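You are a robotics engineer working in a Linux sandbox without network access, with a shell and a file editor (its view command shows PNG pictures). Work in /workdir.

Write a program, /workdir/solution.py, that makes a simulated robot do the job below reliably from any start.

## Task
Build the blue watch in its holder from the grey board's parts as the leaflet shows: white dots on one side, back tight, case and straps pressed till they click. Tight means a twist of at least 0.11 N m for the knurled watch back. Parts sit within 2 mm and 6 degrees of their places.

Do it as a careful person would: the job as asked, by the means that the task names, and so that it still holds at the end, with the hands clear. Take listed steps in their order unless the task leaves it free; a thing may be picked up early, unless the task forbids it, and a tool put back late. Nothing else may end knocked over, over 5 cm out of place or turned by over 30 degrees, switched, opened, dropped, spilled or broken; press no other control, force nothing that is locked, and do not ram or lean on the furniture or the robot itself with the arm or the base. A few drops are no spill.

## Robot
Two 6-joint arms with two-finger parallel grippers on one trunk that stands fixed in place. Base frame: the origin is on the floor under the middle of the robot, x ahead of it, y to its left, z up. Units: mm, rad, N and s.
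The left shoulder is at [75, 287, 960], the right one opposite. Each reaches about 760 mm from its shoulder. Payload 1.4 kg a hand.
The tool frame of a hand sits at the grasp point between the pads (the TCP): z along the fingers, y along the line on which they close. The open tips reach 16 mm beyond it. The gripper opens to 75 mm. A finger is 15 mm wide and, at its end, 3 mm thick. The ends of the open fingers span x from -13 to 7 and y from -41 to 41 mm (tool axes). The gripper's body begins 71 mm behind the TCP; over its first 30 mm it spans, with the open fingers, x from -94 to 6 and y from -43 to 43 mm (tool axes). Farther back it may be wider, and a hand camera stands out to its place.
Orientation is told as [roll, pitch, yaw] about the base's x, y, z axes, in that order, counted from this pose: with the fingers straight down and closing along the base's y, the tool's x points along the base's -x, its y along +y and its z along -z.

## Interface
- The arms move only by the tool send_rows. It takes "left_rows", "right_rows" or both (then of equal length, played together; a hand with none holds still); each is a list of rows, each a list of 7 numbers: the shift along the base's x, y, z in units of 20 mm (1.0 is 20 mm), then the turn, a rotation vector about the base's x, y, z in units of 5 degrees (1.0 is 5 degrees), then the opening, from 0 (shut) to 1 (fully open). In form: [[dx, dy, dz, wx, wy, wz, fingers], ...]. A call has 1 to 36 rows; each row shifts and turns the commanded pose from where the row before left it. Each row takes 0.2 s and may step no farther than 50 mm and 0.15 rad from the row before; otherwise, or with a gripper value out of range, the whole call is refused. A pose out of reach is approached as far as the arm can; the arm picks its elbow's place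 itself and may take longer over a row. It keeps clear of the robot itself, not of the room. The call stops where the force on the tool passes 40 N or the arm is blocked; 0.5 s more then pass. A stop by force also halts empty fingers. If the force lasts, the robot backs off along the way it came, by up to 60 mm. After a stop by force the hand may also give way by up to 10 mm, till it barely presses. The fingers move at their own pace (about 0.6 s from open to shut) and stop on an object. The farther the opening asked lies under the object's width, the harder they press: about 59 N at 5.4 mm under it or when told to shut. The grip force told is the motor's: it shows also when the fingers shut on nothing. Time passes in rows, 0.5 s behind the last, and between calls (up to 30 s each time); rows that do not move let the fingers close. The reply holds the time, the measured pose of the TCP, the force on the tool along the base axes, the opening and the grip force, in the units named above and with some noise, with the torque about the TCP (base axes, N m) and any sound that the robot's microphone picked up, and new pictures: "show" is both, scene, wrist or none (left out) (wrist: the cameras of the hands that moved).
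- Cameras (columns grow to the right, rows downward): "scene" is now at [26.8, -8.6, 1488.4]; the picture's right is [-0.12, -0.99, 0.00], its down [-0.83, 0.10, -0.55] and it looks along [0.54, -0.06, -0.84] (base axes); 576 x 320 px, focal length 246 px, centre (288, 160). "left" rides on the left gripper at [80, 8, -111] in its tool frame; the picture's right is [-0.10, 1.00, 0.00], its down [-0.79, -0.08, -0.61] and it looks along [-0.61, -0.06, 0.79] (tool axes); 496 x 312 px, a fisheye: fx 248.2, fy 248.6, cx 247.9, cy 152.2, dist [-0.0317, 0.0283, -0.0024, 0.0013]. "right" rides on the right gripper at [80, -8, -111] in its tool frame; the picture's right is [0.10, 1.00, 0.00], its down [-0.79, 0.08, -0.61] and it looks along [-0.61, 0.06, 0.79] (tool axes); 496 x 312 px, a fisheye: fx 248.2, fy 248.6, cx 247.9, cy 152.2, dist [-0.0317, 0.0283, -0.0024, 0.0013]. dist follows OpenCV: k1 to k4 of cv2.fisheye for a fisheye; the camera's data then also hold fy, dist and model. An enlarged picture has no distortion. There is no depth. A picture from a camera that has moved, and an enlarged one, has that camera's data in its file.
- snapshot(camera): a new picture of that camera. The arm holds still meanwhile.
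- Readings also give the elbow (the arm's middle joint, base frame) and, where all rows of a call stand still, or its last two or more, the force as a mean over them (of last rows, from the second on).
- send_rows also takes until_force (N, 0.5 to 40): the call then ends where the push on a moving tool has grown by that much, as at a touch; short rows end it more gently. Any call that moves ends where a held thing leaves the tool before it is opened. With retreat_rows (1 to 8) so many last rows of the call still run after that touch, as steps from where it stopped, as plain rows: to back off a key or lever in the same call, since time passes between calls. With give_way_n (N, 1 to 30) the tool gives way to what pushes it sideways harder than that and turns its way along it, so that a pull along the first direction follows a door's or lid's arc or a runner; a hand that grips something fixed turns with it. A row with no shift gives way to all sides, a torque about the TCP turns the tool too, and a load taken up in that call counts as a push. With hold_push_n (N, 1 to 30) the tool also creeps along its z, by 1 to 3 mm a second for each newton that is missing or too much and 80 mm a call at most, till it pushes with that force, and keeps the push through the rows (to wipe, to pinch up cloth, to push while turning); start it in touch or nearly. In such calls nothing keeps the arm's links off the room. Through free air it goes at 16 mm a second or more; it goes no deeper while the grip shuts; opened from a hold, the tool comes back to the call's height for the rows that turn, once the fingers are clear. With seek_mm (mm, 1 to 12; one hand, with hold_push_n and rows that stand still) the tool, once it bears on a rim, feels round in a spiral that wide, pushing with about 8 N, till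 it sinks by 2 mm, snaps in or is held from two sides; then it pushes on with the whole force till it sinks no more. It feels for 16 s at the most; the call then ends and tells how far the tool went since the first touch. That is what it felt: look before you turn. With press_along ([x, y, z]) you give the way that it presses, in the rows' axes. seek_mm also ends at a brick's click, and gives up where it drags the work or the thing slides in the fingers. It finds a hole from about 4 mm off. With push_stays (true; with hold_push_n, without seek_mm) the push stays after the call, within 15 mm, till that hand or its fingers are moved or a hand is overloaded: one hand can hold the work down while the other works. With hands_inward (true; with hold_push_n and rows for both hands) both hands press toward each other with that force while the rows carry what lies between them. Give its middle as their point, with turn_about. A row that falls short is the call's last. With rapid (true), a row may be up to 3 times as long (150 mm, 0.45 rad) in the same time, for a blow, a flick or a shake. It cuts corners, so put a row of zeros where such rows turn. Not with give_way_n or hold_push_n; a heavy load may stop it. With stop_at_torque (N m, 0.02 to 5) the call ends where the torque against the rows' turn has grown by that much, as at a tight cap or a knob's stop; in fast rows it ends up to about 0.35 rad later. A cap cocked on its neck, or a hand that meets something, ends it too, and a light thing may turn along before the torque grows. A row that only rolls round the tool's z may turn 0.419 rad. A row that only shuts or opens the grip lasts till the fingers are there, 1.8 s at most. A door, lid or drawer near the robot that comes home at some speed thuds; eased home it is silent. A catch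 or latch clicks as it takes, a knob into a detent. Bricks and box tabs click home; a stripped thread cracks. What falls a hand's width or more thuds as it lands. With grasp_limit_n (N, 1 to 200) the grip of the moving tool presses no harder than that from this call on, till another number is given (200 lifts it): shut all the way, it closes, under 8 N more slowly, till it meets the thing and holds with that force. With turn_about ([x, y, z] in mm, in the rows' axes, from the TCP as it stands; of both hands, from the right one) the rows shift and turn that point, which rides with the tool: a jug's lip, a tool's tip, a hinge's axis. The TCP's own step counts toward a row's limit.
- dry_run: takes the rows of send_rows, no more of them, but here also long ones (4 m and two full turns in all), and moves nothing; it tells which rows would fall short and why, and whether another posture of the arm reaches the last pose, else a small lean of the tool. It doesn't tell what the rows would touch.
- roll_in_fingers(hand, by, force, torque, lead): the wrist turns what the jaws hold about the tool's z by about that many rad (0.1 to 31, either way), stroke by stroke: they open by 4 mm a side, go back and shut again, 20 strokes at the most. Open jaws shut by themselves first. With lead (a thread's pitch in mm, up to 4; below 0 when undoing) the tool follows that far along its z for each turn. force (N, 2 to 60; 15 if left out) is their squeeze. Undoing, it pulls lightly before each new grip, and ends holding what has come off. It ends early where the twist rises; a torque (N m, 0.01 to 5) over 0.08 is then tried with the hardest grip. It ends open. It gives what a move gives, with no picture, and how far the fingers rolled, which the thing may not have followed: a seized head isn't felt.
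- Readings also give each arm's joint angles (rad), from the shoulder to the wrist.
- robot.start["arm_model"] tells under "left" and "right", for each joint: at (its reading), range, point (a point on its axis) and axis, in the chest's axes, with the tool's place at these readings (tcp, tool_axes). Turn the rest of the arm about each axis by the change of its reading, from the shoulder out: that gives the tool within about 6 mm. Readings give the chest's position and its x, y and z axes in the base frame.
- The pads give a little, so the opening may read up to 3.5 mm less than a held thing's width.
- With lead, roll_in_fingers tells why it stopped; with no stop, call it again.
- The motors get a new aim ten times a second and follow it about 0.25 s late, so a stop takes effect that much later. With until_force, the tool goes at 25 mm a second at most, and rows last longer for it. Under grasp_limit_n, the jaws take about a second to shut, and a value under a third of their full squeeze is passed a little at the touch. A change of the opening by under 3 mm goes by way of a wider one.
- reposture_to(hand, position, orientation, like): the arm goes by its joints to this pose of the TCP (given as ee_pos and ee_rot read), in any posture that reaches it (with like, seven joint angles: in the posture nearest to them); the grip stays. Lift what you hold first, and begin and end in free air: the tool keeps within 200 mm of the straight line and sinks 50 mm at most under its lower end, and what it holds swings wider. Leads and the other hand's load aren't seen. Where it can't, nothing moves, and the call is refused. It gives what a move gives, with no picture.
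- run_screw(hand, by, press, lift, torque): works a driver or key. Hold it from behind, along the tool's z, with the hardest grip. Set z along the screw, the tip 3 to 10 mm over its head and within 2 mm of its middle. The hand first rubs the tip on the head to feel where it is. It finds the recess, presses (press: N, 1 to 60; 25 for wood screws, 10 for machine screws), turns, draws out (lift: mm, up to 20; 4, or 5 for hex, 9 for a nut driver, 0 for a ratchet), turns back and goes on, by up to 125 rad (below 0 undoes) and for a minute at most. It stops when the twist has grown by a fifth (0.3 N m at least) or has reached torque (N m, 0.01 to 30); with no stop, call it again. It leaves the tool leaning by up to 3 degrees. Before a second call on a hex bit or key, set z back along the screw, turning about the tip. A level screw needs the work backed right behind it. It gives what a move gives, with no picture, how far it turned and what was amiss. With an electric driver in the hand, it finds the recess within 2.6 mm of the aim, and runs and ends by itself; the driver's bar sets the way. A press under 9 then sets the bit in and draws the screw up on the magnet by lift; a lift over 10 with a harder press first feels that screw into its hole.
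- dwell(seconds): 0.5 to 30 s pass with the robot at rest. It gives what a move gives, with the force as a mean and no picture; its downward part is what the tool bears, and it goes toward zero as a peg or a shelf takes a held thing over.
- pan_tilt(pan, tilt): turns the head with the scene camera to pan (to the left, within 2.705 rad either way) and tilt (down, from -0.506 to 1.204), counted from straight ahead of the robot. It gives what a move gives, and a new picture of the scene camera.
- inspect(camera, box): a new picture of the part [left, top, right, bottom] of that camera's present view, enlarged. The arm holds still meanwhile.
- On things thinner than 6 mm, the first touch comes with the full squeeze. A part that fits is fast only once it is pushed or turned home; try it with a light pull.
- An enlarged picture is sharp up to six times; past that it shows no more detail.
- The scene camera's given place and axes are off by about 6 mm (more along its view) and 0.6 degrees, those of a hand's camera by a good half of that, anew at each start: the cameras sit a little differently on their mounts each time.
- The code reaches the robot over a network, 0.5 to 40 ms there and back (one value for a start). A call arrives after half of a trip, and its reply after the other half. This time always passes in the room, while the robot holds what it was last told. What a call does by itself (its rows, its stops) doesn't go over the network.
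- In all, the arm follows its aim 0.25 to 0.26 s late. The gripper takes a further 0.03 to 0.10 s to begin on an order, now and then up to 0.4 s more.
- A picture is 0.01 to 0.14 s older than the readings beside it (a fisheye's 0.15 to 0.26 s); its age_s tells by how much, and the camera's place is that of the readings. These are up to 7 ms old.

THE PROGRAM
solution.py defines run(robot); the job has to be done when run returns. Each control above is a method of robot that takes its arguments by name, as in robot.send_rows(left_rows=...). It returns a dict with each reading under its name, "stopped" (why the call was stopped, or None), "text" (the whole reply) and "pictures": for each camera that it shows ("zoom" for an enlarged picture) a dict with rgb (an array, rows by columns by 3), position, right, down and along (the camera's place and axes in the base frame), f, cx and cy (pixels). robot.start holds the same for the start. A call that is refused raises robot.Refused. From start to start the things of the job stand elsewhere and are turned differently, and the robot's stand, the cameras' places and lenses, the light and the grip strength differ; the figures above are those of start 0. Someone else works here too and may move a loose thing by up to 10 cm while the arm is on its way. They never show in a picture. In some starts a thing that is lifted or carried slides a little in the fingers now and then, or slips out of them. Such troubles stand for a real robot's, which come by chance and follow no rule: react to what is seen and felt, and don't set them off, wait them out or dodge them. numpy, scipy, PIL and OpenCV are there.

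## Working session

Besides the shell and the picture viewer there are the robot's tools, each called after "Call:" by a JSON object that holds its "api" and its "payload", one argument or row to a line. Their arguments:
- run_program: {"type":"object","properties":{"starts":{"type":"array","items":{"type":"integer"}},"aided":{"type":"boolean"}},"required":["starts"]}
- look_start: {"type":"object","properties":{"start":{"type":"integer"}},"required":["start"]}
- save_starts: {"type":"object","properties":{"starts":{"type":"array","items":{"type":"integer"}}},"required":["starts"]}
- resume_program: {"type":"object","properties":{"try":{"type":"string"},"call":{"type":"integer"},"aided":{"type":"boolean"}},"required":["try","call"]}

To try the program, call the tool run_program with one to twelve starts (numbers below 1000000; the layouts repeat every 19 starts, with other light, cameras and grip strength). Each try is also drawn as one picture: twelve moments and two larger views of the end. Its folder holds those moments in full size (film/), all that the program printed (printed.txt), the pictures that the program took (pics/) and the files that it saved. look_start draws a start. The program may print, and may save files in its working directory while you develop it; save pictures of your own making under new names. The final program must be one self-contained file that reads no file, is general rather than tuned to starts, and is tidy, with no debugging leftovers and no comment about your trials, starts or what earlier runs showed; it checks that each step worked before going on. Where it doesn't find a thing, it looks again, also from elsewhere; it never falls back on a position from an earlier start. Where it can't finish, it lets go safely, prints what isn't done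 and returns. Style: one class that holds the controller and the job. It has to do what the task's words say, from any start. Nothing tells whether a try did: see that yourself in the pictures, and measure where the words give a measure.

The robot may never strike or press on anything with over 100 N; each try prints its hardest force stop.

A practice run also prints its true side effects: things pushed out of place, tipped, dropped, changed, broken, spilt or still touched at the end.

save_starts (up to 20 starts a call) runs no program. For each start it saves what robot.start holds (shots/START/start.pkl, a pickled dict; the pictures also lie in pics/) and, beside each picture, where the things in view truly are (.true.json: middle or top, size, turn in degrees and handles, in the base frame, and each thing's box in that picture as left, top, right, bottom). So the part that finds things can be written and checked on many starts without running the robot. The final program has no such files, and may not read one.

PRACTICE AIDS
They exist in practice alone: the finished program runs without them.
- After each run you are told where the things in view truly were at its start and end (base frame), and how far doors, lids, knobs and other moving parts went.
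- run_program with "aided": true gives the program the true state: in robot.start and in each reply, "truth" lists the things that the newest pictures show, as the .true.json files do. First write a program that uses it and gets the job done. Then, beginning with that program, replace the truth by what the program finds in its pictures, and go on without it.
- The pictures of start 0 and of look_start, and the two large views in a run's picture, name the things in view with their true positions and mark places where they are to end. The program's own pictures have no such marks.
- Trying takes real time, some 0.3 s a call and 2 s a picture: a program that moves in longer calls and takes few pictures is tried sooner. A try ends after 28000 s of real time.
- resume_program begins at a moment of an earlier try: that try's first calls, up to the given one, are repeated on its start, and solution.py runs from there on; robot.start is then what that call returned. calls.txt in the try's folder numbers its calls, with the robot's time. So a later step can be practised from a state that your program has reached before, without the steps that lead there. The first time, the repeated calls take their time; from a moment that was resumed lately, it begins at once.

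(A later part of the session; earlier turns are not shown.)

```bash
cd /workdir && wc -l src/*.py && cat src/d_job.py | sed -n 1,420p
```

```text
  116 src/a_geometry.py
  166 src/b_shapes.py
  241 src/c_vision.py
  836 src/d_job.py
 1359 total

# ----------------------------------------------------------------------------------- the job

def part(kind, width, tips, home, seat, entry, play, proud=0.0, press=None, grip=0.0, middle=0.0, turns=range(0, 360, 15)):
    """How a part is handled.

    kind: whether it 'lies' in the open, is 'sunk' in the case, 'clicks' or 'screws' home.
    width: between the fingers. tips: height of the fingertips over its underside. home: its rest
    on the board. seat: its pose in the holder. entry: the height over the seat at which it, or
    the fingers, meet the watch. play: how far off it may be let go. proud: how high it stands
    till it is pressed or screwed home. press: the height, the opening and the angles at which the
    fingertips press it. grip, middle: where along its y the left and the right hand take it. turns: the
    angles from which it can be taken.
    """
    return SimpleNamespace(kind=kind, width=width, tips=tips, home=home and pose((*home, 14)), seat=seat, entry=entry,
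                           play=play, proud=proud, press=press, grip=grip, middle=middle, turns=turns)


STRAP = dict(entry=4.7, play=0.35, proud=1.4, press=(4.4, 13.0, [-90]), grip=-2.5, turns=(90, 270))
PARTS = {
    'bezel': part('lies', 42, 1.0, (55.5, 85), pose((0, 0, 13.44)), entry=3.5, play=0.8),
    'case': part('clicks', 40.3, 6.5, None, pose((0, 0, 15.15)), entry=3.8, play=0.5, proud=1.7, press=(11.9, 35.0, [-90]),
                 turns=[a + b for a in (90, 270) for b in range(-40, 41, 10)]),
    'display': part('sunk', 35, 1.5, (55.5, -85), pose((0, 0, 16.1)), entry=10.6, play=0.45, press=(8.2, 17.0, [-10, -30])),
    'ring': part('sunk', 35, 2.0, (-11.5, 85), pose((0, 0, 20.25)), entry=6.3, play=0.6, press=(4.2, 28.5, [-90])),
    'back': part('screws', 41.8, 2.8, (-11.5, 10), pose((0, 0, 24.71)), entry=6.0, play=0.45, proud=1.1,
                 press=(7.0, 24.0, [-90])),
    'buckle strap': part('clicks', 20, 0.8, (-12, -40), pose((0, -32.5, 21.15)), middle=-34, **STRAP),
    'holed strap': part('clicks', 20, 0.8, (-62, 20), pose((0, 32.5, 21.15), 180), middle=-45, **STRAP),
}
TWIST = 0.2                         # N m asked for the back
STROKE, STROKE_LEAN = 190, -15      # of the hand on the back; this lean puts the wrist right over it
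HANDS = {'left': 'holder', 'right': 'board'}                            # what each arm takes its bearings from
PARKED = {'left': pose((260, 500, 980), 0, -10) @ DOWN, 'right': pose((220, -530, 980), -40, -10) @ DOWN}
GAZES = ((0, 1.05, 330), (-0.4, 1.0, 420), (0.4, 1.0, 420), (0, 0.95, 420))   # pan, tilt and the pixels looked at
TABLE = 780.0
FEET = {'holder': 1.7, 'board': 0.0}                                    # heights of their frames over the table
TABLE_IN_FRONT = 90.0               # from the holder's middle to the table's edge
CARRY_HEIGHT = TABLE + 80           # of the TCP: clear of all that lies about, yet so low that a slip does no harm
RESERVE = 8.0                       # an arm that is nearer to its full stretch follows badly
FULL_OPENING, SPARE = 75.0, 11.0    # the widest opening, and how much wider than a part the fingers go
TOUCH, HARDEST_PRESS = 6.0, 28.0    # N; the first is more than the joints' friction shows
DIRECT = 6.0                        # the cost of a grasp under which the left hand takes a part itself
SWING = np.array([0.05, 0.06, 0.1, 0.1, 0.1, 0.12])                     # how far each joint turns in one row
STICTION = np.array([0.004, 0.009, 0.006, 0.006, 0.006, 0.005])         # how far each joint may trail its command
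JOINT_SCATTER = np.array([0.004, 0.002, 0.002, 0.0015, 0.0015, 0.002])  # the first joint also has play
ARM_DOUBT = np.array([8.0, 8.0, 15.0])                                  # how far off an arm may be, away from its bearings
LYING_FLAT = (10, 10, 0.3, 0.2, 0.2, 10)
HAND_BODY = np.vstack([lattice([-94, -44, 6], [-43, 0, 43], [-71, -101]), lattice([60, 105], [-25, 25], [-90, -130])])


def hand_points(width):
    """Points on the fingers, the gripper's body and its camera."""
    tips = np.vstack([FINGER_SECTIONS[0] + share * (FINGER_SECTIONS[1] - FINGER_SECTIONS[0]) for share in (0, 0.25, 0.5, 1)])
    return np.vstack([*on_fingers(np.vstack([tips, (tips[:2] + tips[2:4]) / 2]), width), HAND_BODY])


def grasp(name, along, turn, lean):
    """The tool's pose on a part. It leans about the line on which the fingers close, one corner lowest."""
    contact = np.clip(0.6 - lean / 4, -3.5, 4.8)
    low_corner = max((6 - contact) * -np.sin(np.radians(lean)), (contact + 4.8) * np.sin(np.radians(lean)))
    return pose((0, along, PARTS[name].tips + low_corner), turn, lean) @ DOWN @ pose((-contact, 0, -16))


def best_change(miss, slopes):
    """The joint change that takes a miss under 1 most surely, given that a joint which moves at all jumps."""
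    best = np.inf, None
    for used in lattice(*[(0, 1)] * 6)[1:]:
        change = np.linalg.lstsq(slopes * used, miss, rcond=None)[0] * used
        scatter = used * (JOINT_SCATTER ** 2 + np.maximum(0.004 - np.abs(change), 0) ** 2)
        left = norm(miss - slopes @ change)
        best = min(best, (left ** 2 + scatter @ (slopes ** 2).sum(0) + 1000 * (left > 0.9), change), key=lambda found: found[0])
    return best[1]


class WatchBuilder:
    """The controller of both arms and the job that they do."""

    def __init__(self, robot):
        self.robot, self.reply = robot, robot.start
        self.errors = {hand: NO_ERROR for hand in HANDS}            # how each tool stands off its readings
        self.mounts = {hand: inv(self.reading(hand)) @ camera_pose(robot.start['pictures'][hand]) for hand in HANDS}
        self.leads = {hand: np.zeros(6) for hand in HANDS}          # where each joint's command lies within its stiction
        self.lags = {hand: np.zeros(6) for hand in HANDS}           # what each joint has fallen behind since it swung free
        self.openings = {hand: FULL_OPENING for hand in HANDS}
        self.scene_picture = robot.start['pictures']['scene']
        self.scene_error = 0.0                                      # how far the scene camera sits off along its view
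        self.gazes = list(GAZES)                                    # the likeliest first
        self.edge = None                                            # x of the table's front edge
        self.places = {}                                            # poses of the things that lie about
        self.built = {}                                             # the parts put into the holder, and how each lies off its seat
        self.case_shift = np.eye(4)                                 # how the case lies off its seat
        self.held = None                                            # the hand, its part and that part's pose in it
        self.misses = []                                            # tool poses at which a grip has failed
        self.todo = list(PARTS)
        self.clicked = False                                        # whether the first of these was heard to click home

    # ---- moving

    def call(self, control, **arguments):
        reply = getattr(self.robot, control)(**arguments)
        if self.todo and PARTS[self.todo[0]].kind == 'clicks' and any(word in str(reply.get('heard')) for word in ('snap', 'click')):
            self.clicked = True
            self.built.setdefault(self.todo[0], np.eye(4))
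        if control != 'inspect':
            self.reply = reply
        return reply

    def reading(self, hand):
        """The tool's pose as read. The joint angles tell its turn more finely than its own reading does."""
        side, angles = 1 if hand == 'right' else -1, np.delete(self.reply[hand + '_joint angles'], 2)
        tool = forward(hand, (angles - (0, 0, 0, 0, np.pi / 2, 0)) * (side, 1, 1, 1, -side, -side))
        tool[:3, 3] = self.reply[hand + '_ee_pos']
        return tool

    def joints(self, hand):
        return inverse(hand, self.reading(hand))[0]

    def joints_for(self, hand, tool):
        return inverse(hand, tool, self.errors[hand], RESERVE)[0]

    def tool(self, hand, q=None):
        """The tool's true pose as reckoned, now or at other joint angles."""
        return forward(hand, self.joints(hand) if q is None else q, self.errors[hand])

    def push(self, hand):
        """The force with which the tool bears down."""
        return self.reply[hand + '_wrist_force'][2]

    def touching(self, hand):
        return norm(np.multiply(self.reply[hand + '_wrist_force'], (0.7, 0.7, 1))) > TOUCH

    def correct(self, hand, change):
        """Takes up that the tool truly stands off its reckoned pose by a change."""
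        q, true = self.joints(hand), change @ self.tool(hand)
        self.errors[hand] = least_squares(lambda error: difference(true, forward(hand, q, error)), self.errors[hand], method='lm').x

    def send(self, hand, steps, **feeling):
        """Sends steps (shifts and rotation vectors) as rows, and raises if they fail or the held part is lost."""
        rows = [[*(step[:3] / 20), *(np.degrees(step[3:]) / 5), self.openings[hand] / FULL_OPENING] for step in steps]
        for first in range(0, len(rows), 36):
            self.call('send_rows', show='none', **{hand + '_rows': np.array(rows[first:first + 36]).tolist()}, **feeling)
            stop = self.reply['stopped']
            if stop:
                self.lags[hand] = np.zeros(6)
            if self.held and self.held.hand == hand and self.reply[hand + '_width'] < PARTS[self.held.name].width - 8:
                name, self.held = self.held.name, None
                raise RuntimeError(f'the {name} slipped out of the {hand} hand')
            if stop and not feeling and (self.held or 'left the tool' not in stop):
                raise RuntimeError(f'the {hand} arm was {stop}')

    def follow(self, hand, path, pace=25.0, still=2, **feeling):
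        """Moves through joint angles. The command keeps the lead over the arm that it has now."""
        steps, last = [], forward(hand, self.joints(hand))
        for q in path:
            goal = forward(hand, q)
            step = difference(goal, last)
            count = int(max(norm(step[:3]) / pace, norm(step[3:]) / 0.13)) + 1
            steps, last = steps + [step / count] * count, goal
        self.send(hand, steps + [np.zeros(6)] * still, **feeling)
        if not self.reply['stopped']:
            trail = path[-1] - self.joints(hand)
            self.leads[hand] = np.clip(self.leads[hand] + trail, -STICTION, STICTION)
            self.lags[hand] = self.lags[hand] + trail

    def move(self, hand, goal, pace=25.0, still=2):
        self.follow(hand, [self.joints_for(hand, goal)], pace, still)

    def relax(self, hand):
        """Takes back what the command has run ahead of an arm that bears on something."""
        if self.push(hand) > TOUCH / 2 or self.touching(hand):
            self.follow(hand, [self.joints(hand) - self.lags[hand]], pace=10, still=1)

    def rise(self, hand, height):
        """Goes straight up till the TCP is at least at a height."""
        self.relax(hand)
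        start = self.tool(hand)
        for _ in range(4):
            if self.tool(hand)[2, 3] > height - 4:
                return
            self.move(hand, raised(start, height - start[2, 3]), pace=12, still=1)

    def travel(self, hand, goal):
        """Rises clear of the things, swings over by the joints and sinks to the goal."""
        self.rise(hand, CARRY_HEIGHT)
        q0, q1 = self.joints(hand), self.joints_for(hand, raised(goal, max(CARRY_HEIGHT - goal[2, 3], 0)))
        start, above = self.tool(hand), self.tool(hand, q1)
        path = []
        for share in np.linspace(0, 1, int((np.abs(q1 - q0) / SWING).max()) + 2)[1:]:
            between = self.tool(hand, q0 + share * (q1 - q0))
            lowest = start[2, 3] + share * (above[2, 3] - start[2, 3])
            path.append(self.joints_for(hand, self.clear_of_leaflet(raised(between, max(lowest - between[2, 3], 0)))))
        self.follow(hand, path + [q1])
        self.lags[hand] = np.zeros(6)
        self.settle(hand, above, 3, 4)
        if above[2, 3] > goal[2, 3] + 1:
            self.settle(hand, goal, 2.5, 2.5)

    def clear_of_leaflet(self, tool):
        """A pose drawn back toward the robot as far as keeps the hand well away from the standing leaflet."""
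        if 'leaflet' not in self.places:
            return tool
        points = apply(inv(self.places['leaflet']) @ tool, hand_points(FULL_OPENING))
        beside = np.maximum(np.abs(points[:, 1]) - SHAPES['leaflet'].high[1] - 35, 0)
        return pose((-1.2 * max((65 - points[:, 2] - 2.5 * beside).max(), 0), 0, 0)) @ tool

    def settle(self, hand, goal, sideways, upright, degrees=1.5, point=(0, 0, 16), above=0.0, floor=0.0, tries=25):
        """Corrects the command until a point of the tool rests within the tolerances of its goal.

        The joints stick and then jump, so each step moves only those that promise a gain. With a
        height above, the point stops that much short, on the arc by which the shoulder alone
        would bring it down to the goal. Where the point dips under a floor or the hand touches
        something, it is left there.
        """
        at = pose(point)
        scale = 1 / np.r_[sideways, sideways, upright, np.radians(degrees) * np.ones(3)]
        for count in range(tries + 1):
            q = self.joints(hand)
            now = self.tool(hand) @ at
            slopes = np.array([difference(self.tool(hand, q + step) @ at, now) * 1000 for step in np.eye(6) / 1000]).T
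            miss = difference(goal @ at, now)
            if above:
                arc = slopes[:, 1] / slopes[2, 1] - np.eye(6)[2]
                miss, slopes = miss - arc * miss[2] + np.eye(6)[2] * above, slopes - np.outer(arc, slopes[2])
            miss, slopes = miss * scale, slopes * scale[:, None]
            there = max(norm(miss[:2]), abs(miss[2]), norm(miss[3:])) < 1
            if there or count == tries or count and now[2, 3] < floor or self.touching(hand):
                return there
            change = best_change(miss, slopes)
            if np.abs(change).max() > 0.06:
                change = self.joints_for(hand, raised(goal, above)) - q
            way, lead = np.sign(change), self.leads[hand]
            slack = np.maximum(0.6 * STICTION - way * lead, 0)
            self.follow(hand, [q + way * (slack + np.maximum(np.abs(change) - 0.003, 0.0015))], pace=8, still=1)

    def set_fingers(self, hand, opening):
        self.openings[hand] = opening
        self.send(hand, [np.zeros(6)] * 3)

    def park(self, hand):
        if norm(self.tool(hand)[:3, 3] - PARKED[hand][:3, 3]) > 30:
            self.rise(hand, CARRY_HEIGHT + 40)
            self.travel(hand, PARKED[hand])

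    # ---- looking

    def scene_view(self, centre, width):
        """The scene camera's enlarged picture, so many of its pixels wide, around a point."""
        whole = self.scene_picture
        size = np.array(whole['rgb'].shape[1::-1])
        x, y, z = apply(inv(camera_pose(whole)), np.array([centre], float))[0]
        extent = size * width / size[0]
        corner = np.clip(np.array([whole['cx'], whole['cy']]) + whole['f'] * np.array([x, y]) / z - extent / 2, 0, size - extent)
        picture = self.call('inspect', camera='scene', box=np.r_[corner, corner + extent].tolist())['pictures']['zoom']
        return make_view(picture, camera_pose(picture) @ pose((0, 0, self.scene_error)), 15)

    def hand_view(self, hand, centre, radius, masked=True):
        """A hand camera's enlarged picture of a ball around a point."""
        whole, tool = self.robot.start['pictures'][hand], self.tool(hand)
        camera = tool @ self.mounts[hand]
        size = np.array(whole['rgb'].shape[1::-1])
        ray = apply(inv(camera), np.array([centre], float))[0]
        aside = ray[:2] / norm(ray[:2]) * np.arctan2(norm(ray[:2]), ray[2])
        extent = np.clip(2 * whole['f'] * np.arctan(radius / norm(ray)), size[0] / 6, size[1])
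        corner = np.clip(np.array([whole['cx'], whole['cy']]) + whole['f'] * aside - extent / 2, 0, size - extent)
        picture = self.call('inspect', camera=hand, box=np.r_[corner, corner + extent].tolist())['pictures']['zoom']
        view = make_view(picture, camera, 5)
        if masked:
            mask_fingers(view, tool, self.reply[hand + '_width'])
        return view

    def seat(self, name):
        """Where a part belongs: the bezel and the case in the holder, the others on the case as it lies."""
        return self.places['holder'] @ (np.eye(4) if name == 'bezel' else self.case_shift) @ PARTS[name].seat

    def things(self, without=()):
        """The shapes and poses of all that lies on the table or in the holder."""
        poses = {**self.places, **{name: self.seat(name) @ shift for name, shift in self.built.items()}}
        return [(SHAPES[name], where) for name, where in poses.items() if name not in without]

    def hiding(self, where, *names):
        """The parts, other than the named ones, that may hide a thing at a pose."""
        others = [(thing, place) for thing, place in self.things((*names, 'board', 'leaflet', 'holder'))
                  if norm(place[:2, 3] - where[:2, 3]) < 150]
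        if self.held and self.held.name not in names:
            others.append((SHAPES[self.held.name], self.tool(self.held.hand) @ self.held.pose))
        return others

    def find_plate(self, name, view, centre):
        """The pose and the score of the holder or the board, at the height that its size in the picture tells."""
        guesses = [pose(centre + (0, 0, FEET[name]), yaw) for yaw in range(0, 360, 6)]
        rough = levelled(search([view], SHAPES[name], guesses, (200, 400), LYING_FLAT, tries=4)[0])
        close, findings = self.scene_view(rough[:3, 3], SHAPES[name].high[0] + 80), []
        for flip in (0, 180):
            guesses = [at_height(close, rough, rough[2, 3] + z) @ pose(yaw=flip + yaw) for z in spread(18, 9) for yaw in spread(9, 1.5)]
            findings.append(search([close], SHAPES[name], guesses, 15, (10, 10, 20, 1, 1, 10), tries=2))
        return better(*findings)

    def survey(self):
        """Finds the holder, the board and the leaflet with the scene camera, and how far off that camera sits."""
        for hand in HANDS:
            self.park(hand)
        for _ in GAZES:
            pan, tilt, width = self.gazes[0]
            self.scene_picture = self.call('pan_tilt', pan=pan, tilt=tilt)['pictures']['scene']
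            centre = apply(pose(yaw=np.degrees(pan)), np.array([[520, 0, TABLE]]))[0]
            view = self.scene_view(centre, width)
            found = {name: self.find_plate(name, view, centre) for name in FEET}
            if min(score for _, score in found.values()) > 1.5:
                break
            self.gazes.append(self.gazes.pop(0))
        else:
            raise RuntimeError('the holder and the board are not to be seen')
        error = np.mean([TABLE + FEET[name] - where[2, 3] for name, (where, _) in found.items()]) / view.camera[2, 2]
        shift = pose(error * view.camera[:3, 2])
        self.scene_error, view.camera = self.scene_error + error, shift @ view.camera
        for name, (where, _) in found.items():
            self.places[name] = at_height(view, shift @ where, TABLE + FEET[name])
        holder = self.places['holder'][:3, 3]
        guesses = [pose(holder + (90, 90, 0), yaw, -54) for yaw in spread(24, 4)]
        self.places['leaflet'] = search([view], SHAPES['leaflet'], guesses, (100, 200), (10, 10, 0.3, 2, 2, 10))[0]
        self.edge = self.edge or holder[0] - TABLE_IN_FRONT

    def ground(self, place):
        """The height of what lies under a place: the table, the board or the holder's plate."""
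        for name in FEET:
            plate, (x, y, _) = SHAPES[name].solids[0], apply(inv(self.places[name]), np.array([place], float))[0]
            if abs(x) < plate.high[0] and abs(y) < plate.high[1]:
                return TABLE + FEET[name] + plate.high[2]
        return TABLE

    def align(self, hand, view, known, where):
        """Corrects an arm's reckoned pose, and a view of its camera, by where a known thing was seen."""
        self.correct(hand, known @ inv(where))
        view.camera = known @ inv(where) @ view.camera

    def register(self, hand, view, reach, turn=0):
        """Takes an arm's bearings from its camera's view of the holder or the board; tells if it saw it."""
        thing, known, leans = SHAPES[HANDS[hand]], self.places[HANDS[hand]], spread(0.8 * turn, 4)
        guesses = [known @ pose((0, 0, z), yaw, pitch, roll)
                   for z in spread(reach / 4, 5 + turn) for yaw in spread(turn, 2.5) for pitch in leans for roll in leans]
        where, score = search([view], thing, guesses, reach, (reach,) * 3 + (turn + 1,) * 3, self.hiding(known), 2 + int(turn / 2))
        if score > 1.3:
            self.align(hand, view, known, where)
        return score > 1.3

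    def register_past_strap(self, name, view, reach):
        """As register, where a strap and the fingers hide much of the holder: the watch in it then counts too."""
        known, strap = self.places['holder'], [(SHAPES[name], self.tool('left') @ self.held.pose if self.held else self.seat(name))]
        watch = joined(view, [(SHAPES['holder'], known), *self.things((*self.places, 'display', 'ring', name))])
        if reach > 5:
            where, score = search([view], watch, [raised(known, z) for z in spread(3, 1)], reach, (2, 2, 1, 0.5, 0.5, 0.5), strap, 4, 0.6)
        else:
            where, score = search([view], watch, [known], reach, (2, 2, 0.15, 0.2, 0.2, 0.5), strap, 1, 0.6)
        if score > 0.5:
            self.align('left', view, known, where)
        return score > 0.5

    def overlook(self, hand):
        """Brings a hand's camera high over the holder or the board."""
        centre = self.places[HANDS[hand]][:3, 3]
        yaw = -60 if hand == 'left' else np.degrees(np.arctan2(*(centre - ARM_BASE[hand])[1::-1]))
        self.travel(hand, pose(centre + (0, 0, 120), yaw) @ pose((-45, 0, 0), pitch=-20) @ DOWN)

    def calibrate(self, hand):
        """Learns where a hand's camera sits against its fingers, and where the arm truly is."""
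        self.errors[hand], self.openings[hand] = NO_ERROR, 45.0
        self.overlook(hand)
        for aside in (30, -60, 30):
            tool = self.tool(hand)
            view = self.hand_view(hand, apply(tool, np.array([[0, 0, 2]]))[0], 42, masked=False)
            shift, score = finger_shift(view, tool, self.reply[hand + '_width'])
            if score > 0.55:
                self.mounts[hand] = pose(shift) @ self.mounts[hand]
                break
            self.travel(hand, pose((0, aside, 0)) @ tool)
        else:
            raise RuntimeError(f'the {hand} fingers are not to be seen')
        for turn in (5, 9):
            if self.register(hand, self.hand_view(hand, self.places[HANDS[hand]][:3, 3], 190), 40, turn):
                return self.park(hand)
        raise RuntimeError(f'the {hand} camera does not find the {HANDS[hand]}')

    def table_views(self):
        """Pictures of the table with their middles: first from the scene camera, then from each hand."""
        board = self.places['board'][:3, 3]
        for aside in (0, 300, -250):
            yield self.scene_view(board + (0, aside, 0), 192), board + (0, aside, 0)
        for hand, name in HANDS.items():
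            self.overlook(hand)
            view = self.hand_view(hand, self.places[name][:3, 3], 250)
            self.park(hand)
            yield view, np.r_[board[0], self.places[name][1, 3], TABLE]

    def spot_near(self, name, view, guess, reach):
        """Notes a part's pose if a picture shows it lying near a guess."""
        where, score = search([view], SHAPES[name], [guess], reach, LYING_FLAT, tries=1)
        if score > SHAPES[name].sure - 0.25:
            self.places[name] = levelled(where)

    def spot_on_rests(self):
        """Notes the parts that lie on their rests on the board, and forgets where the others were."""
        view = self.scene_view(self.places['board'][:3, 3], 192)
        for name, spec in PARTS.items():
            self.places.pop(name, None)
            if spec.home is not None and name not in self.built:
                self.spot_near(name, view, self.places['board'] @ spec.home, 8)

    def spot(self, name):
        """Looks for a part anywhere on the table in front of the board's far edge."""
        thing, best = SHAPES[name], (None, 0.0)
        for view, middle in self.table_views():
            for other, place in self.things(('board', 'leaflet', 'holder')):
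                if other.paints[0][1] == thing.paints[0][1]:
                    mask(view, place, other.edges[:, :3])
            guesses = [pose(middle + (-10, 0, 3), yaw) for yaw in (range(0, 360, 10) if thing.turns else [0])]
            where, score = search([view], thing, guesses, (155, 290), LYING_FLAT, tries=5)
            best = better(best, (at_height(view, where, self.ground(where[:3, 3])), score))
            if score > thing.sure:
                break
```

```bash
cd /workdir && sed -n 420,840p src/d_job.py
```

```text
                break
        if best[1] > 1.0:
            self.places[name] = best[0]

    def see(self, hand, name, reach):
        """Measures a lying part with a hand's camera. One that lies flat also tells the arm where it is."""
        thing, known = SHAPES[name], self.places[name]
        others = self.hiding(known, name)
        views = [self.hand_view(hand, apply(known, (thing.low + thing.high)[None] / 2)[0], thing.size / 2 + reach + 5)]
        yaws = spread(0.6 * reach, 5) if thing.turns else [0]
        guesses = [known @ pose((0, 0, z), yaw) for z in spread(reach / 3, 3) for yaw in yaws]
        where, score = search(views, thing, guesses, reach, (5, 5, 5, 3, 3, 5), others)
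        if score < 1.65:
            guesses = [levelled(known) @ pose((0, 0, z), yaw, pitch, roll) for z in (-6, 0, 6) for yaw in yaws
                       for pitch in spread(12, 12) for roll in spread(12, 12)]
            where, score = better((where, score), search(views, thing, guesses, reach, (5, 5, 5, 8, 8, 5), others, 6))
        if score < 1.15:
            raise RuntimeError(f'the {name} is not where it was')
        if tilt_of(where) < 3.5:
            shift = pose(np.clip((known - where)[:3, 3], -ARM_DOUBT, ARM_DOUBT))
            self.correct(hand, shift)
            where = shift @ levelled(where)
        self.places[name] = where

    def see_held(self, view):
        """Measures the pose of the held part in the fingers; tells if it saw it."""
        thing, tool = SHAPES[self.held.name], self.tool(self.held.hand)
        known = tool @ self.held.pose
        where, score = search([view], thing, [known], 2.5, (2, 2, 2, 2, 2, 2), tries=1)
        if score < 1.3:
            pivot = tool @ pose((0, 0, 14))
            guesses = [pivot @ pose((0, 0, z), pitch=lean) @ inv(pivot) @ known for z in spread(4, 2) for lean in spread(20, 5)]
            where, score = better((where, score), search([view], thing, guesses, 10, (3, 3, 3, 4, 4, 4)))
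        if score > 0.9:
            self.held.pose = inv(tool) @ where
        return score > 0.9

    def see_watch(self, name, reach):
        """Looks at a part's seat, and measures the holder, the case in it and a held part in that one picture."""
        centre = (self.seat(name) + self.seat('case'))[:3, 3] / 2
        if self.held:
            centre[2] = (self.tool('left') @ self.held.pose)[2, 3] - 4
        view = self.hand_view('left', centre, 62)
        crowded = 'strap' in name and self.reply['left_width'] < 25
        if not (crowded and self.register_past_strap(name, view, reach) or self.register('left', view, reach)):
            raise RuntimeError('the holder is not where it was')
        if self.held and not self.see_held(view):
            raise RuntimeError(f'the {name} does not sit in the fingers as it should')
        if 'case' in self.built and name != 'case' and not crowded:
            self.see_case(view, closed='strap' in name)
        return view

    def see_case(self, view, closed):
        """Measures how the case lies in the holder, where it has some play."""
        seat = self.places['holder'] @ PARTS['case'].seat
        thing, left_out = (SHAPES['closed case'], ('case', 'back')) if closed else (SHAPES['case'], ('case',))
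        where, score = search([view], thing, [seat], 3 if closed else 2, (1, 1, 0.2, 0.15, 0.15, 1), self.hiding(seat, *left_out), 1)
        if score < 0.7 and self.reply['left_width'] > 45:
            raise RuntimeError('the case has left its seat')
        self.case_shift = flattened(inv(self.places['holder']) @ where)

    # ---- planning

    def strain(self, hand, tools):
        """A cost for each tool pose that grows toward the end of the arm's reach and of the wrist's range."""
        cost = 0
        for height in (0, 30):
            q, spare = inverse(hand, raised(tools, height), self.errors[hand])
            room = (WRIST_LIMITS - np.abs(q[..., 3:])).min(-1)
            cost = np.maximum(cost, np.where((spare < RESERVE) | (room < 0.05), np.inf,
                                             6 * ramp(spare, 35, RESERVE) ** 2 + 12 * ramp(spare, 2 * RESERVE, RESERVE) ** 2
                                             + 4 * ramp(room, 0.3, 0.05) ** 2))
        return cost

    def clearance(self, points, without):
        """For each set of points, the least distance to the things."""
        least = np.full(points.shape[:-2], np.inf)
        for thing, where in self.things(without):
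            local = apply(inv(where), points)
            near = (np.maximum(thing.low - local, local - thing.high).max(-1) < 30).any(-1)
            least[near] = np.minimum(least[near], distance(thing.solids, local[near]).min(-1))
        return least

    def crowding(self, name, tools):
        """A cost for how near the open hand comes to other things on its way down to each pose."""
        points = apply(tools, hand_points(PARTS[name].width + SPARE)) + (0, 0, 3)
        return (30 * ramp(self.clearance(points, (name,)), 2, -3) + 2 * ramp(self.clearance(points + (0, 0, 8), (name,)), 9, 2)
                + 10 * ramp(self.clearance(points[:, -len(HAND_BODY):], ()), 25, 0))

    def at_seat(self, name, turns):
        """Poses of the left tool on a seated part, turned against the holder by some angles, and their costs."""
        ways = lattice(np.array(turns) - yaw_of(PARTS[name].seat), range(0, -26, -5))
        tools = np.array([grasp(name, PARTS[name].grip, *way) for way in ways])
        return tools, (ways[:, 1] / 20) ** 2 + self.strain('left', self.seat(name) @ tools)

    def grasps(self, hand, name):
        """The ways in which a hand can hold a part, as poses of the tool on it, and their costs."""
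        spec = PARTS[name]
        if hand == 'right':
            ways = lattice(spec.turns, range(-35, 26, 5))
            return np.array([grasp(name, spec.middle, *way) for way in ways]), (ways[:, 1] / 20) ** 2
        tools, cost = self.at_seat(name, [-90])
        turns = [0] if SHAPES[name].turns else spec.turns
        return np.vstack([pose(yaw=turn) @ tools for turn in turns]), np.tile(cost, len(turns))

    def relays(self, name):
        """Free poses for a part on the table, and what it costs to get it from each into the left hand."""
        rows = lattice(self.edge + np.array([22, 30, 45, 65, 90]), [self.places['board'][1, 3] - 210, *spread(180, 20)],
                       range(0, 360, 15))
        spots = np.array([pose((x, y, TABLE), yaw) for x, y, yaw in rows]) @ pose((0, -PARTS[name].middle, 0))
        outline = apply(spots, thinned(SHAPES[name].edges[:, :3], 80))
        room, brink = self.clearance(outline, (name,)), outline[..., 0].min(-1) - self.edge
        free = (room > 11) & (brink > 0)
        spots, cost = spots[free], (4 * ramp(room, 30, 11) ** 2 + 4 * ramp(brink, 20, 0) ** 2)[free]
        tools, grasp_cost = self.grasps('left', name)
        direct = cost + (grasp_cost + self.strain('left', spots[:, None] @ tools)).min(1)
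        tools, grasp_cost = self.grasps('right', name)
        strain = self.strain('right', spots[:, None] @ tools)
        regrasped = cost + 8 + (grasp_cost + strain + (strain + direct[:, None]).min(0)).min(1)
        return spots, np.minimum(np.minimum(direct, regrasped), cost + 60)

    def plan(self, hand, name):
        """The best grasp on a part where it lies, and its cost."""
        tools, cost = self.grasps(hand, name)
        goals = self.places[name] @ tools
        cost = cost + self.strain(hand, goals) + self.crowding(name, goals)
        for missed in self.misses:
            cost += 12 * (np.abs(goals[:, :3, 1] @ missed[:3, 1]) > 0.94) * (norm(goals[:, :3, 3] - missed[:3, 3], axis=1) < 20)
        if hand == 'right' and cost.min() < np.inf:
            tools, cost = tools[cost < np.inf], cost[cost < np.inf]
            spots, onward = self.relays(name)
            cost += (onward[:, None] + self.strain(hand, spots[:, None] @ tools)).min(0)
        return tools[cost.argmin()], cost.min()

    # ---- handling

    def grip(self, hand, name, goal):
        """Shuts the fingers if the hand has got near enough to its goal, and tells whether they hold a loose part."""
        miss = (goal - self.tool(hand))[:3, 3]
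        self.relax(hand)
        if norm(miss[:2]) < 5 and abs(miss[2]) < 5:
            self.set_fingers(hand, 0.0)
            if abs(self.reply[hand + '_width'] - PARTS[name].width + 1.5) < 3 and not self.clicked:
                return True
            self.let_go(hand, name)
        return False

    def take(self, hand, name):
        """Grips a lying part and lifts it."""
        self.openings[hand], bearings = PARTS[name].width + SPARE, self.errors[hand]
        tool, cost = self.plan(hand, name)
        if cost == np.inf:
            raise RuntimeError(f'the {hand} hand cannot get at the {name}')
        self.travel(hand, raised(self.places[name] @ tool, 45))
        self.see(hand, name, 25)
        closer, cost = self.plan(hand, name)
        tool = closer if cost < np.inf else tool
        self.travel(hand, raised(self.places[name] @ tool, 14))
        self.see(hand, name, 8)
        goal = self.places[name] @ tool
        self.settle(hand, raised(goal, 4), 1.2, 2)
        self.settle(hand, goal, 1.0, 0.8)
        if not self.grip(hand, name, goal):
            self.misses.append(goal)
            raise RuntimeError(f'the {hand} hand missed the {name}')
        where = inv(self.tool(hand)) @ self.places.pop(name)
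        centred = pose((0, -where[1, 3], 0)) @ where
        if not SHAPES[name].turns:
            centred = centred @ pose(yaw=yaw_of(inv(centred) @ DOWN) + 90)
        self.held = SimpleNamespace(hand=hand, name=name, pose=centred)
        self.rise(hand, CARRY_HEIGHT)
        self.errors[hand] = bearings

    def let_go(self, hand, name):
        self.held = None
        self.set_fingers(hand, PARTS[name].width + SPARE - 2)

    def put_down(self):
        """Sets the held part on the table, feeling for it, and takes the hand out of the way."""
        hand, name = self.held.hand, self.held.name
        spots, cost = self.relays(name)
        tools = spots @ inv(self.held.pose)
        spot = spots[(cost + self.strain(hand, tools) + self.crowding(name, tools)).argmin()]
        self.travel(hand, raised(spot, 30) @ inv(self.held.pose))
        self.see_held(self.hand_view(hand, (self.tool(hand) @ self.held.pose)[:3, 3], SHAPES[name].size))
        self.settle(hand, raised(spot, 12) @ inv(self.held.pose), 2, 3)
        for _ in range(8):
            before = self.tool(hand)
            self.move(hand, raised(before, -5), pace=3, still=1)
            if before[2, 3] - self.tool(hand)[2, 3] < 2 and self.push(hand) > 0.6 * TOUCH:
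                break
        self.relax(hand)
        where = self.tool(hand) @ self.held.pose
        self.let_go(hand, name)
        self.places[name] = raised(flattened(where), TABLE)
        self.park(hand)
        self.spot_near(name, self.scene_view(spot[:3, 3], 40 + SHAPES[name].size * 1.4), self.places[name], 15)
        self.correct(hand, pose(np.clip((self.places[name] - where)[:3, 3], -ARM_DOUBT, ARM_DOUBT)))

    def fetch(self, name):
        """Gets a part into the left hand, by way of the right one where that is needed."""
        if name not in self.places:
            raise RuntimeError(f'the {name} is not to be seen')
        for _ in range(3):
            cost = self.plan('left', name)[1]
            if cost < DIRECT or cost < self.plan('right', name)[1] + 8:
                break
            self.park('left')
            self.take('right', name)
            self.put_down()
        self.take('left', name)

    # ---- building

    def entry(self):
        """The height over its seat at which the held part, or the fingers around it, meet the watch."""
        spec = PARTS[self.held.name]
        tips = apply(inv(self.held.pose), on_fingers(FINGER_SECTIONS[0], spec.width))[..., 2].min()
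        if tips < -3.5:
            raise RuntimeError(f'the {self.held.name} has slid in the fingers')
        return spec.entry + (max(0.3 - tips, 0) if spec.kind == 'sunk' else 0)

    def aim(self, name):
        """Brings the held part to rest just over what guides it into its seat."""
        spec, gap = PARTS[name], 2.3
        degrees = np.array([2.3, 2.3, 1.8 if SHAPES[name].turns else 10])
        catching = self.seat(name)[2, 3] + spec.entry - 1 if spec.kind == 'screws' else 0.0    # a thread takes hold down there
        self.see_watch(name, 15)
        for count in range(12):
            play, height = spec.play + 0.06 * count, self.entry() + gap
            limits = (0.8 * play, 1.3, degrees) if count else (1.2, 1.5, 0.8)
            goal = raised(self.seat(name), height if count else height + 1) @ inv(self.held.pose)
            if not self.settle('left', goal, *limits, self.held.pose[:3, 3], floor=catching, tries=12):
                gap = min(gap + 0.4, 3.5)
            self.see_watch(name, 5)
            where = self.tool('left') @ self.held.pose
            miss = difference(where, self.seat(name))
            aimed = norm(miss[:2]) < play and miss[2] < height + 2.2 and norm(np.degrees(miss[3:]) / degrees) < 1.1
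            if aimed or self.clicked or where[2, 3] < catching and norm(miss[:2]) < 2.5:
                return
            if self.touching('left'):
                self.rise('left', self.tool('left')[2, 3] + 10)
        raise RuntimeError(f'the {name} does not come to rest over its seat')

    def drop_in(self, name):
        """Lets the held part go over its seat, even after a mishap there: it may have caught on the watch."""
        held = self.held
        self.travel('left', raised(self.seat(name), PARTS[name].entry + 14) @ inv(held.pose))
        try:
            self.aim(name)
        except RuntimeError:
            miss = difference(self.tool('left') @ held.pose, self.seat(name))
            if not self.clicked and (norm(miss[:2]) > 4 or miss[2] > PARTS[name].entry + 6):
                raise
        self.relax('left')
        self.let_go('left', name)
        self.built[name] = np.eye(4)

    def examine(self, name):
        """Looks from two sides at a part that was put in, and tells its pose."""
        thing, spec, views = SHAPES[name], PARTS[name], []
        self.rise('left', CARRY_HEIGHT)
        self.openings['left'] = 65.0
        for yaw, back in ((-20, 35), (-90, 0)):
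            over = self.places['holder'] @ pose(spec.seat[:3, 3] * (1, 0.5, 0) + (0, 0, 62), yaw)
            self.travel('left', over @ pose((-back, 0, 0), pitch=-5) @ DOWN)
            views.append(self.see_watch(name, 12))
        seat = self.seat(name)
        others, yaws = self.hiding(seat, name), spread(20, 10) if thing.turns and spec.kind == 'sunk' else [0]
        guesses = [seat @ pose((0, 0, z), yaw) for z in {0.0, spec.proud} for yaw in yaws]
        seated, score = search(views, thing, guesses, 1.5, (1, 1, 1, 1, 1, 2), others, 1)
        if self.clicked:
            return seated
        guesses = [seat @ pose((0, 0, z), yaw, pitch, roll)
                   for z in (2, 5, 8) for yaw in yaws for pitch in spread(8, 8) for roll in spread(8, 8)]
        where, score = better((seated, score + 0.03), search(views, thing, guesses, 8, (2, 2, 2, 4, 4, 4), others))
        if score < 1.15:
            del self.built[name]
            raise RuntimeError(f'the {name} is not to be seen in the holder')
        return where

    def in_seat(self, name, where, fastened, count):
        """Whether a part lies in its seat, ready to be fastened if it needs that. Less is asked with each attempt."""
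        spec, miss = PARTS[name], difference(where, self.seat(name))
        if spec.kind == 'sunk':
            limits = np.array([1.9, 0.75, 1.7, 1.8]) + count * np.array([0, 0.02, 0.05, 0.3])
        else:
            limits = (1.9, spec.proud + (2.2 if spec.kind == 'clicks' and not fastened else 1.2), 3.4, 5)
        return all(np.array([norm(miss[:2]), miss[2], tilt_of(where), abs(np.degrees(miss[5]))]) < limits)

    def press(self, name, height, force):
        """Presses with the fingertips on a part that stands so high over its seat, up to a force or a click.

        Only the shoulder turns, which leaves the other joints stuck where they were aimed.
        """
        spec = PARTS[name]
        top, self.openings['left'], turns = spec.press
        tools, cost = self.at_seat(name, turns)
        tool = raised(tools[cost.argmin()], top + height - spec.tips)
        self.travel('left', raised(self.seat(name) @ tool, 9))
        for reach in (12, 5):
            self.see_watch(name, reach)
            self.settle('left', self.seat(name) @ tool, 0.6, 2, above=4)
        for _ in range(28):
            if self.clicked or self.push('left') > force:
                break
            self.follow('left', [self.joints('left') + (0, 0.008, 0, 0, 0, 0)], still=1)

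    def nudge(self, name, where, force):
        """Presses on a part that lies askew in the case, and rubs it toward its low side or turns it true."""
        miss, downhill = difference(where, self.seat(name)), where[:2, 2]
        self.press(name, miss[2] + 10 * norm(downhill), force)
        start, centre = self.tool('left'), pose(where[:3, 3])
        if tilt_of(where) > 1.7:
            change = pose((*(5 * downhill / norm(downhill)), 0))
        else:
            change = pose((*-miss[:2], 0), -np.degrees(miss[5]) - np.sign(miss[5]) * SHAPES[name].turns)
        for _ in range(9 if tilt_of(where) > 1.7 else 2):
            self.move('left', centre @ change @ inv(centre) @ start, pace=1.5, still=1)
            if (self.tool('left') @ inv(start) @ centre - centre)[:2, 3] @ change[:2, 3] > 15:
                break

    def stroke(self):
        """Grips the back and turns it, bearing down on it, till the twist rises; tells the angle turned."""
        bearing = np.degrees(np.arctan2(*(self.seat('back')[:3, 3] - ARM_BASE['left'])[1::-1]))
        tool = pose((0, 0, 3.6), bearing + STROKE / 2 - yaw_of(self.seat('back')), STROKE_LEAN) @ DOWN @ pose((-1.5, 0, -16))
        self.openings['left'] = PARTS['back'].width + SPARE
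        self.travel('left', raised(self.seat('back') @ tool, 14))
        self.see_watch('back', 12)
        self.settle('left', raised(self.seat('back') @ tool, 3), 1, 1.5)
        self.see_watch('back', 5)
        self.settle('left', self.seat('back') @ tool, 0.7, 0.8, 1.0)
        if not self.grip('left', 'back', self.seat('back') @ tool):
            raise RuntimeError('the left hand missed the back')
        start, centre = self.tool('left'), pose(self.seat('back')[:3, 3])
        path = [self.joints_for('left', centre @ pose(yaw=-turn) @ inv(centre) @ start) for turn in np.linspace(0, STROKE, 34)]
        self.follow('left', path, still=1, hold_push_n=3, press_along=[0, 0, -1], stop_at_torque=TWIST)
        turned, stop = (yaw_of(start @ inv(self.tool('left'))) + 60) % 360 - 60, str(self.reply['stopped'])
        self.openings['left'] = PARTS['back'].width + SPARE
        self.move('left', raised(self.tool('left'), 20), pace=5)
        return turned if 'torque' in stop else STROKE

    def screw(self):
        """Turns the back till the twist has ended two strokes running at their start, or till the fingers must be slipping."""
        turns = []
        while sum(turns) < 7 * STROKE and len(turns) < 14 and (len(turns) < 2 or turns[-2] > 15 or turns[-1] > 6):
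            turns.append(self.stroke())

    def mount(self, name):
        """Does one step of the leaflet, going on from where an earlier attempt at it ended."""
        spec, fastened = PARTS[name], False
        for count in range(9):
            if name not in self.built:
                self.fetch(name)
                self.drop_in(name)
                fastened = False
            where = self.examine(name)
            right, miss = self.clicked or self.in_seat(name, where, fastened, count), difference(where, self.seat(name))
            if right and name == 'case':
                self.case_shift = flattened(inv(self.places['holder']) @ where)
            if right and 'strap' in name:
                self.built[name] = flattened(inv(self.seat(name)) @ where)
            if self.clicked or right and (not spec.proud or fastened and miss[2] < 0.2 + 0.07 * count):
                return
            if right and spec.kind == 'clicks':
                self.press(name, max(miss[2], spec.proud), HARDEST_PRESS)
            elif right:
                self.screw()
            elif spec.kind in ('sunk', 'screws') and norm(miss[:2]) < 6:
                self.nudge(name, where, 4 + 2 * (count % 3))
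            else:
                del self.built[name]
                self.places[name] = where
            fastened = right
            self.relax('left')
        raise RuntimeError(f'the {name} does not go home')

    def take_stock(self):
        """Frees the hands, and finds the things and the arms' true poses anew."""
        self.survey()
        if self.held:
            self.put_down()
        for hand in HANDS:
            self.calibrate(hand)
        self.spot_on_rests()
        for name in PARTS:
            if name not in self.built and name not in self.places:
                self.spot(name)

    def withdraw(self):
        """Puts down what is still held and takes both hands away."""
        for _ in range(3):
            try:
                if self.held:
                    self.put_down()
                for hand in HANDS:
                    self.park(hand)
                return
            except (RuntimeError, self.robot.Refused) as mishap:
                print(f'While withdrawing, {mishap}.')

    def build(self):
        for _ in range(10):
            try:
                self.take_stock()
                while self.todo:
                    self.mount(self.todo[0])
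                    self.todo, self.clicked = self.todo[1:], False
                break
            except (RuntimeError, self.robot.Refused) as mishap:
                print(f'Looking again, since {mishap}.')
        self.withdraw()
        print(f'Not done: {", ".join(self.todo)}.' if self.todo else 'The watch is built.')


def run(robot):
    WatchBuilder(robot).build()
```

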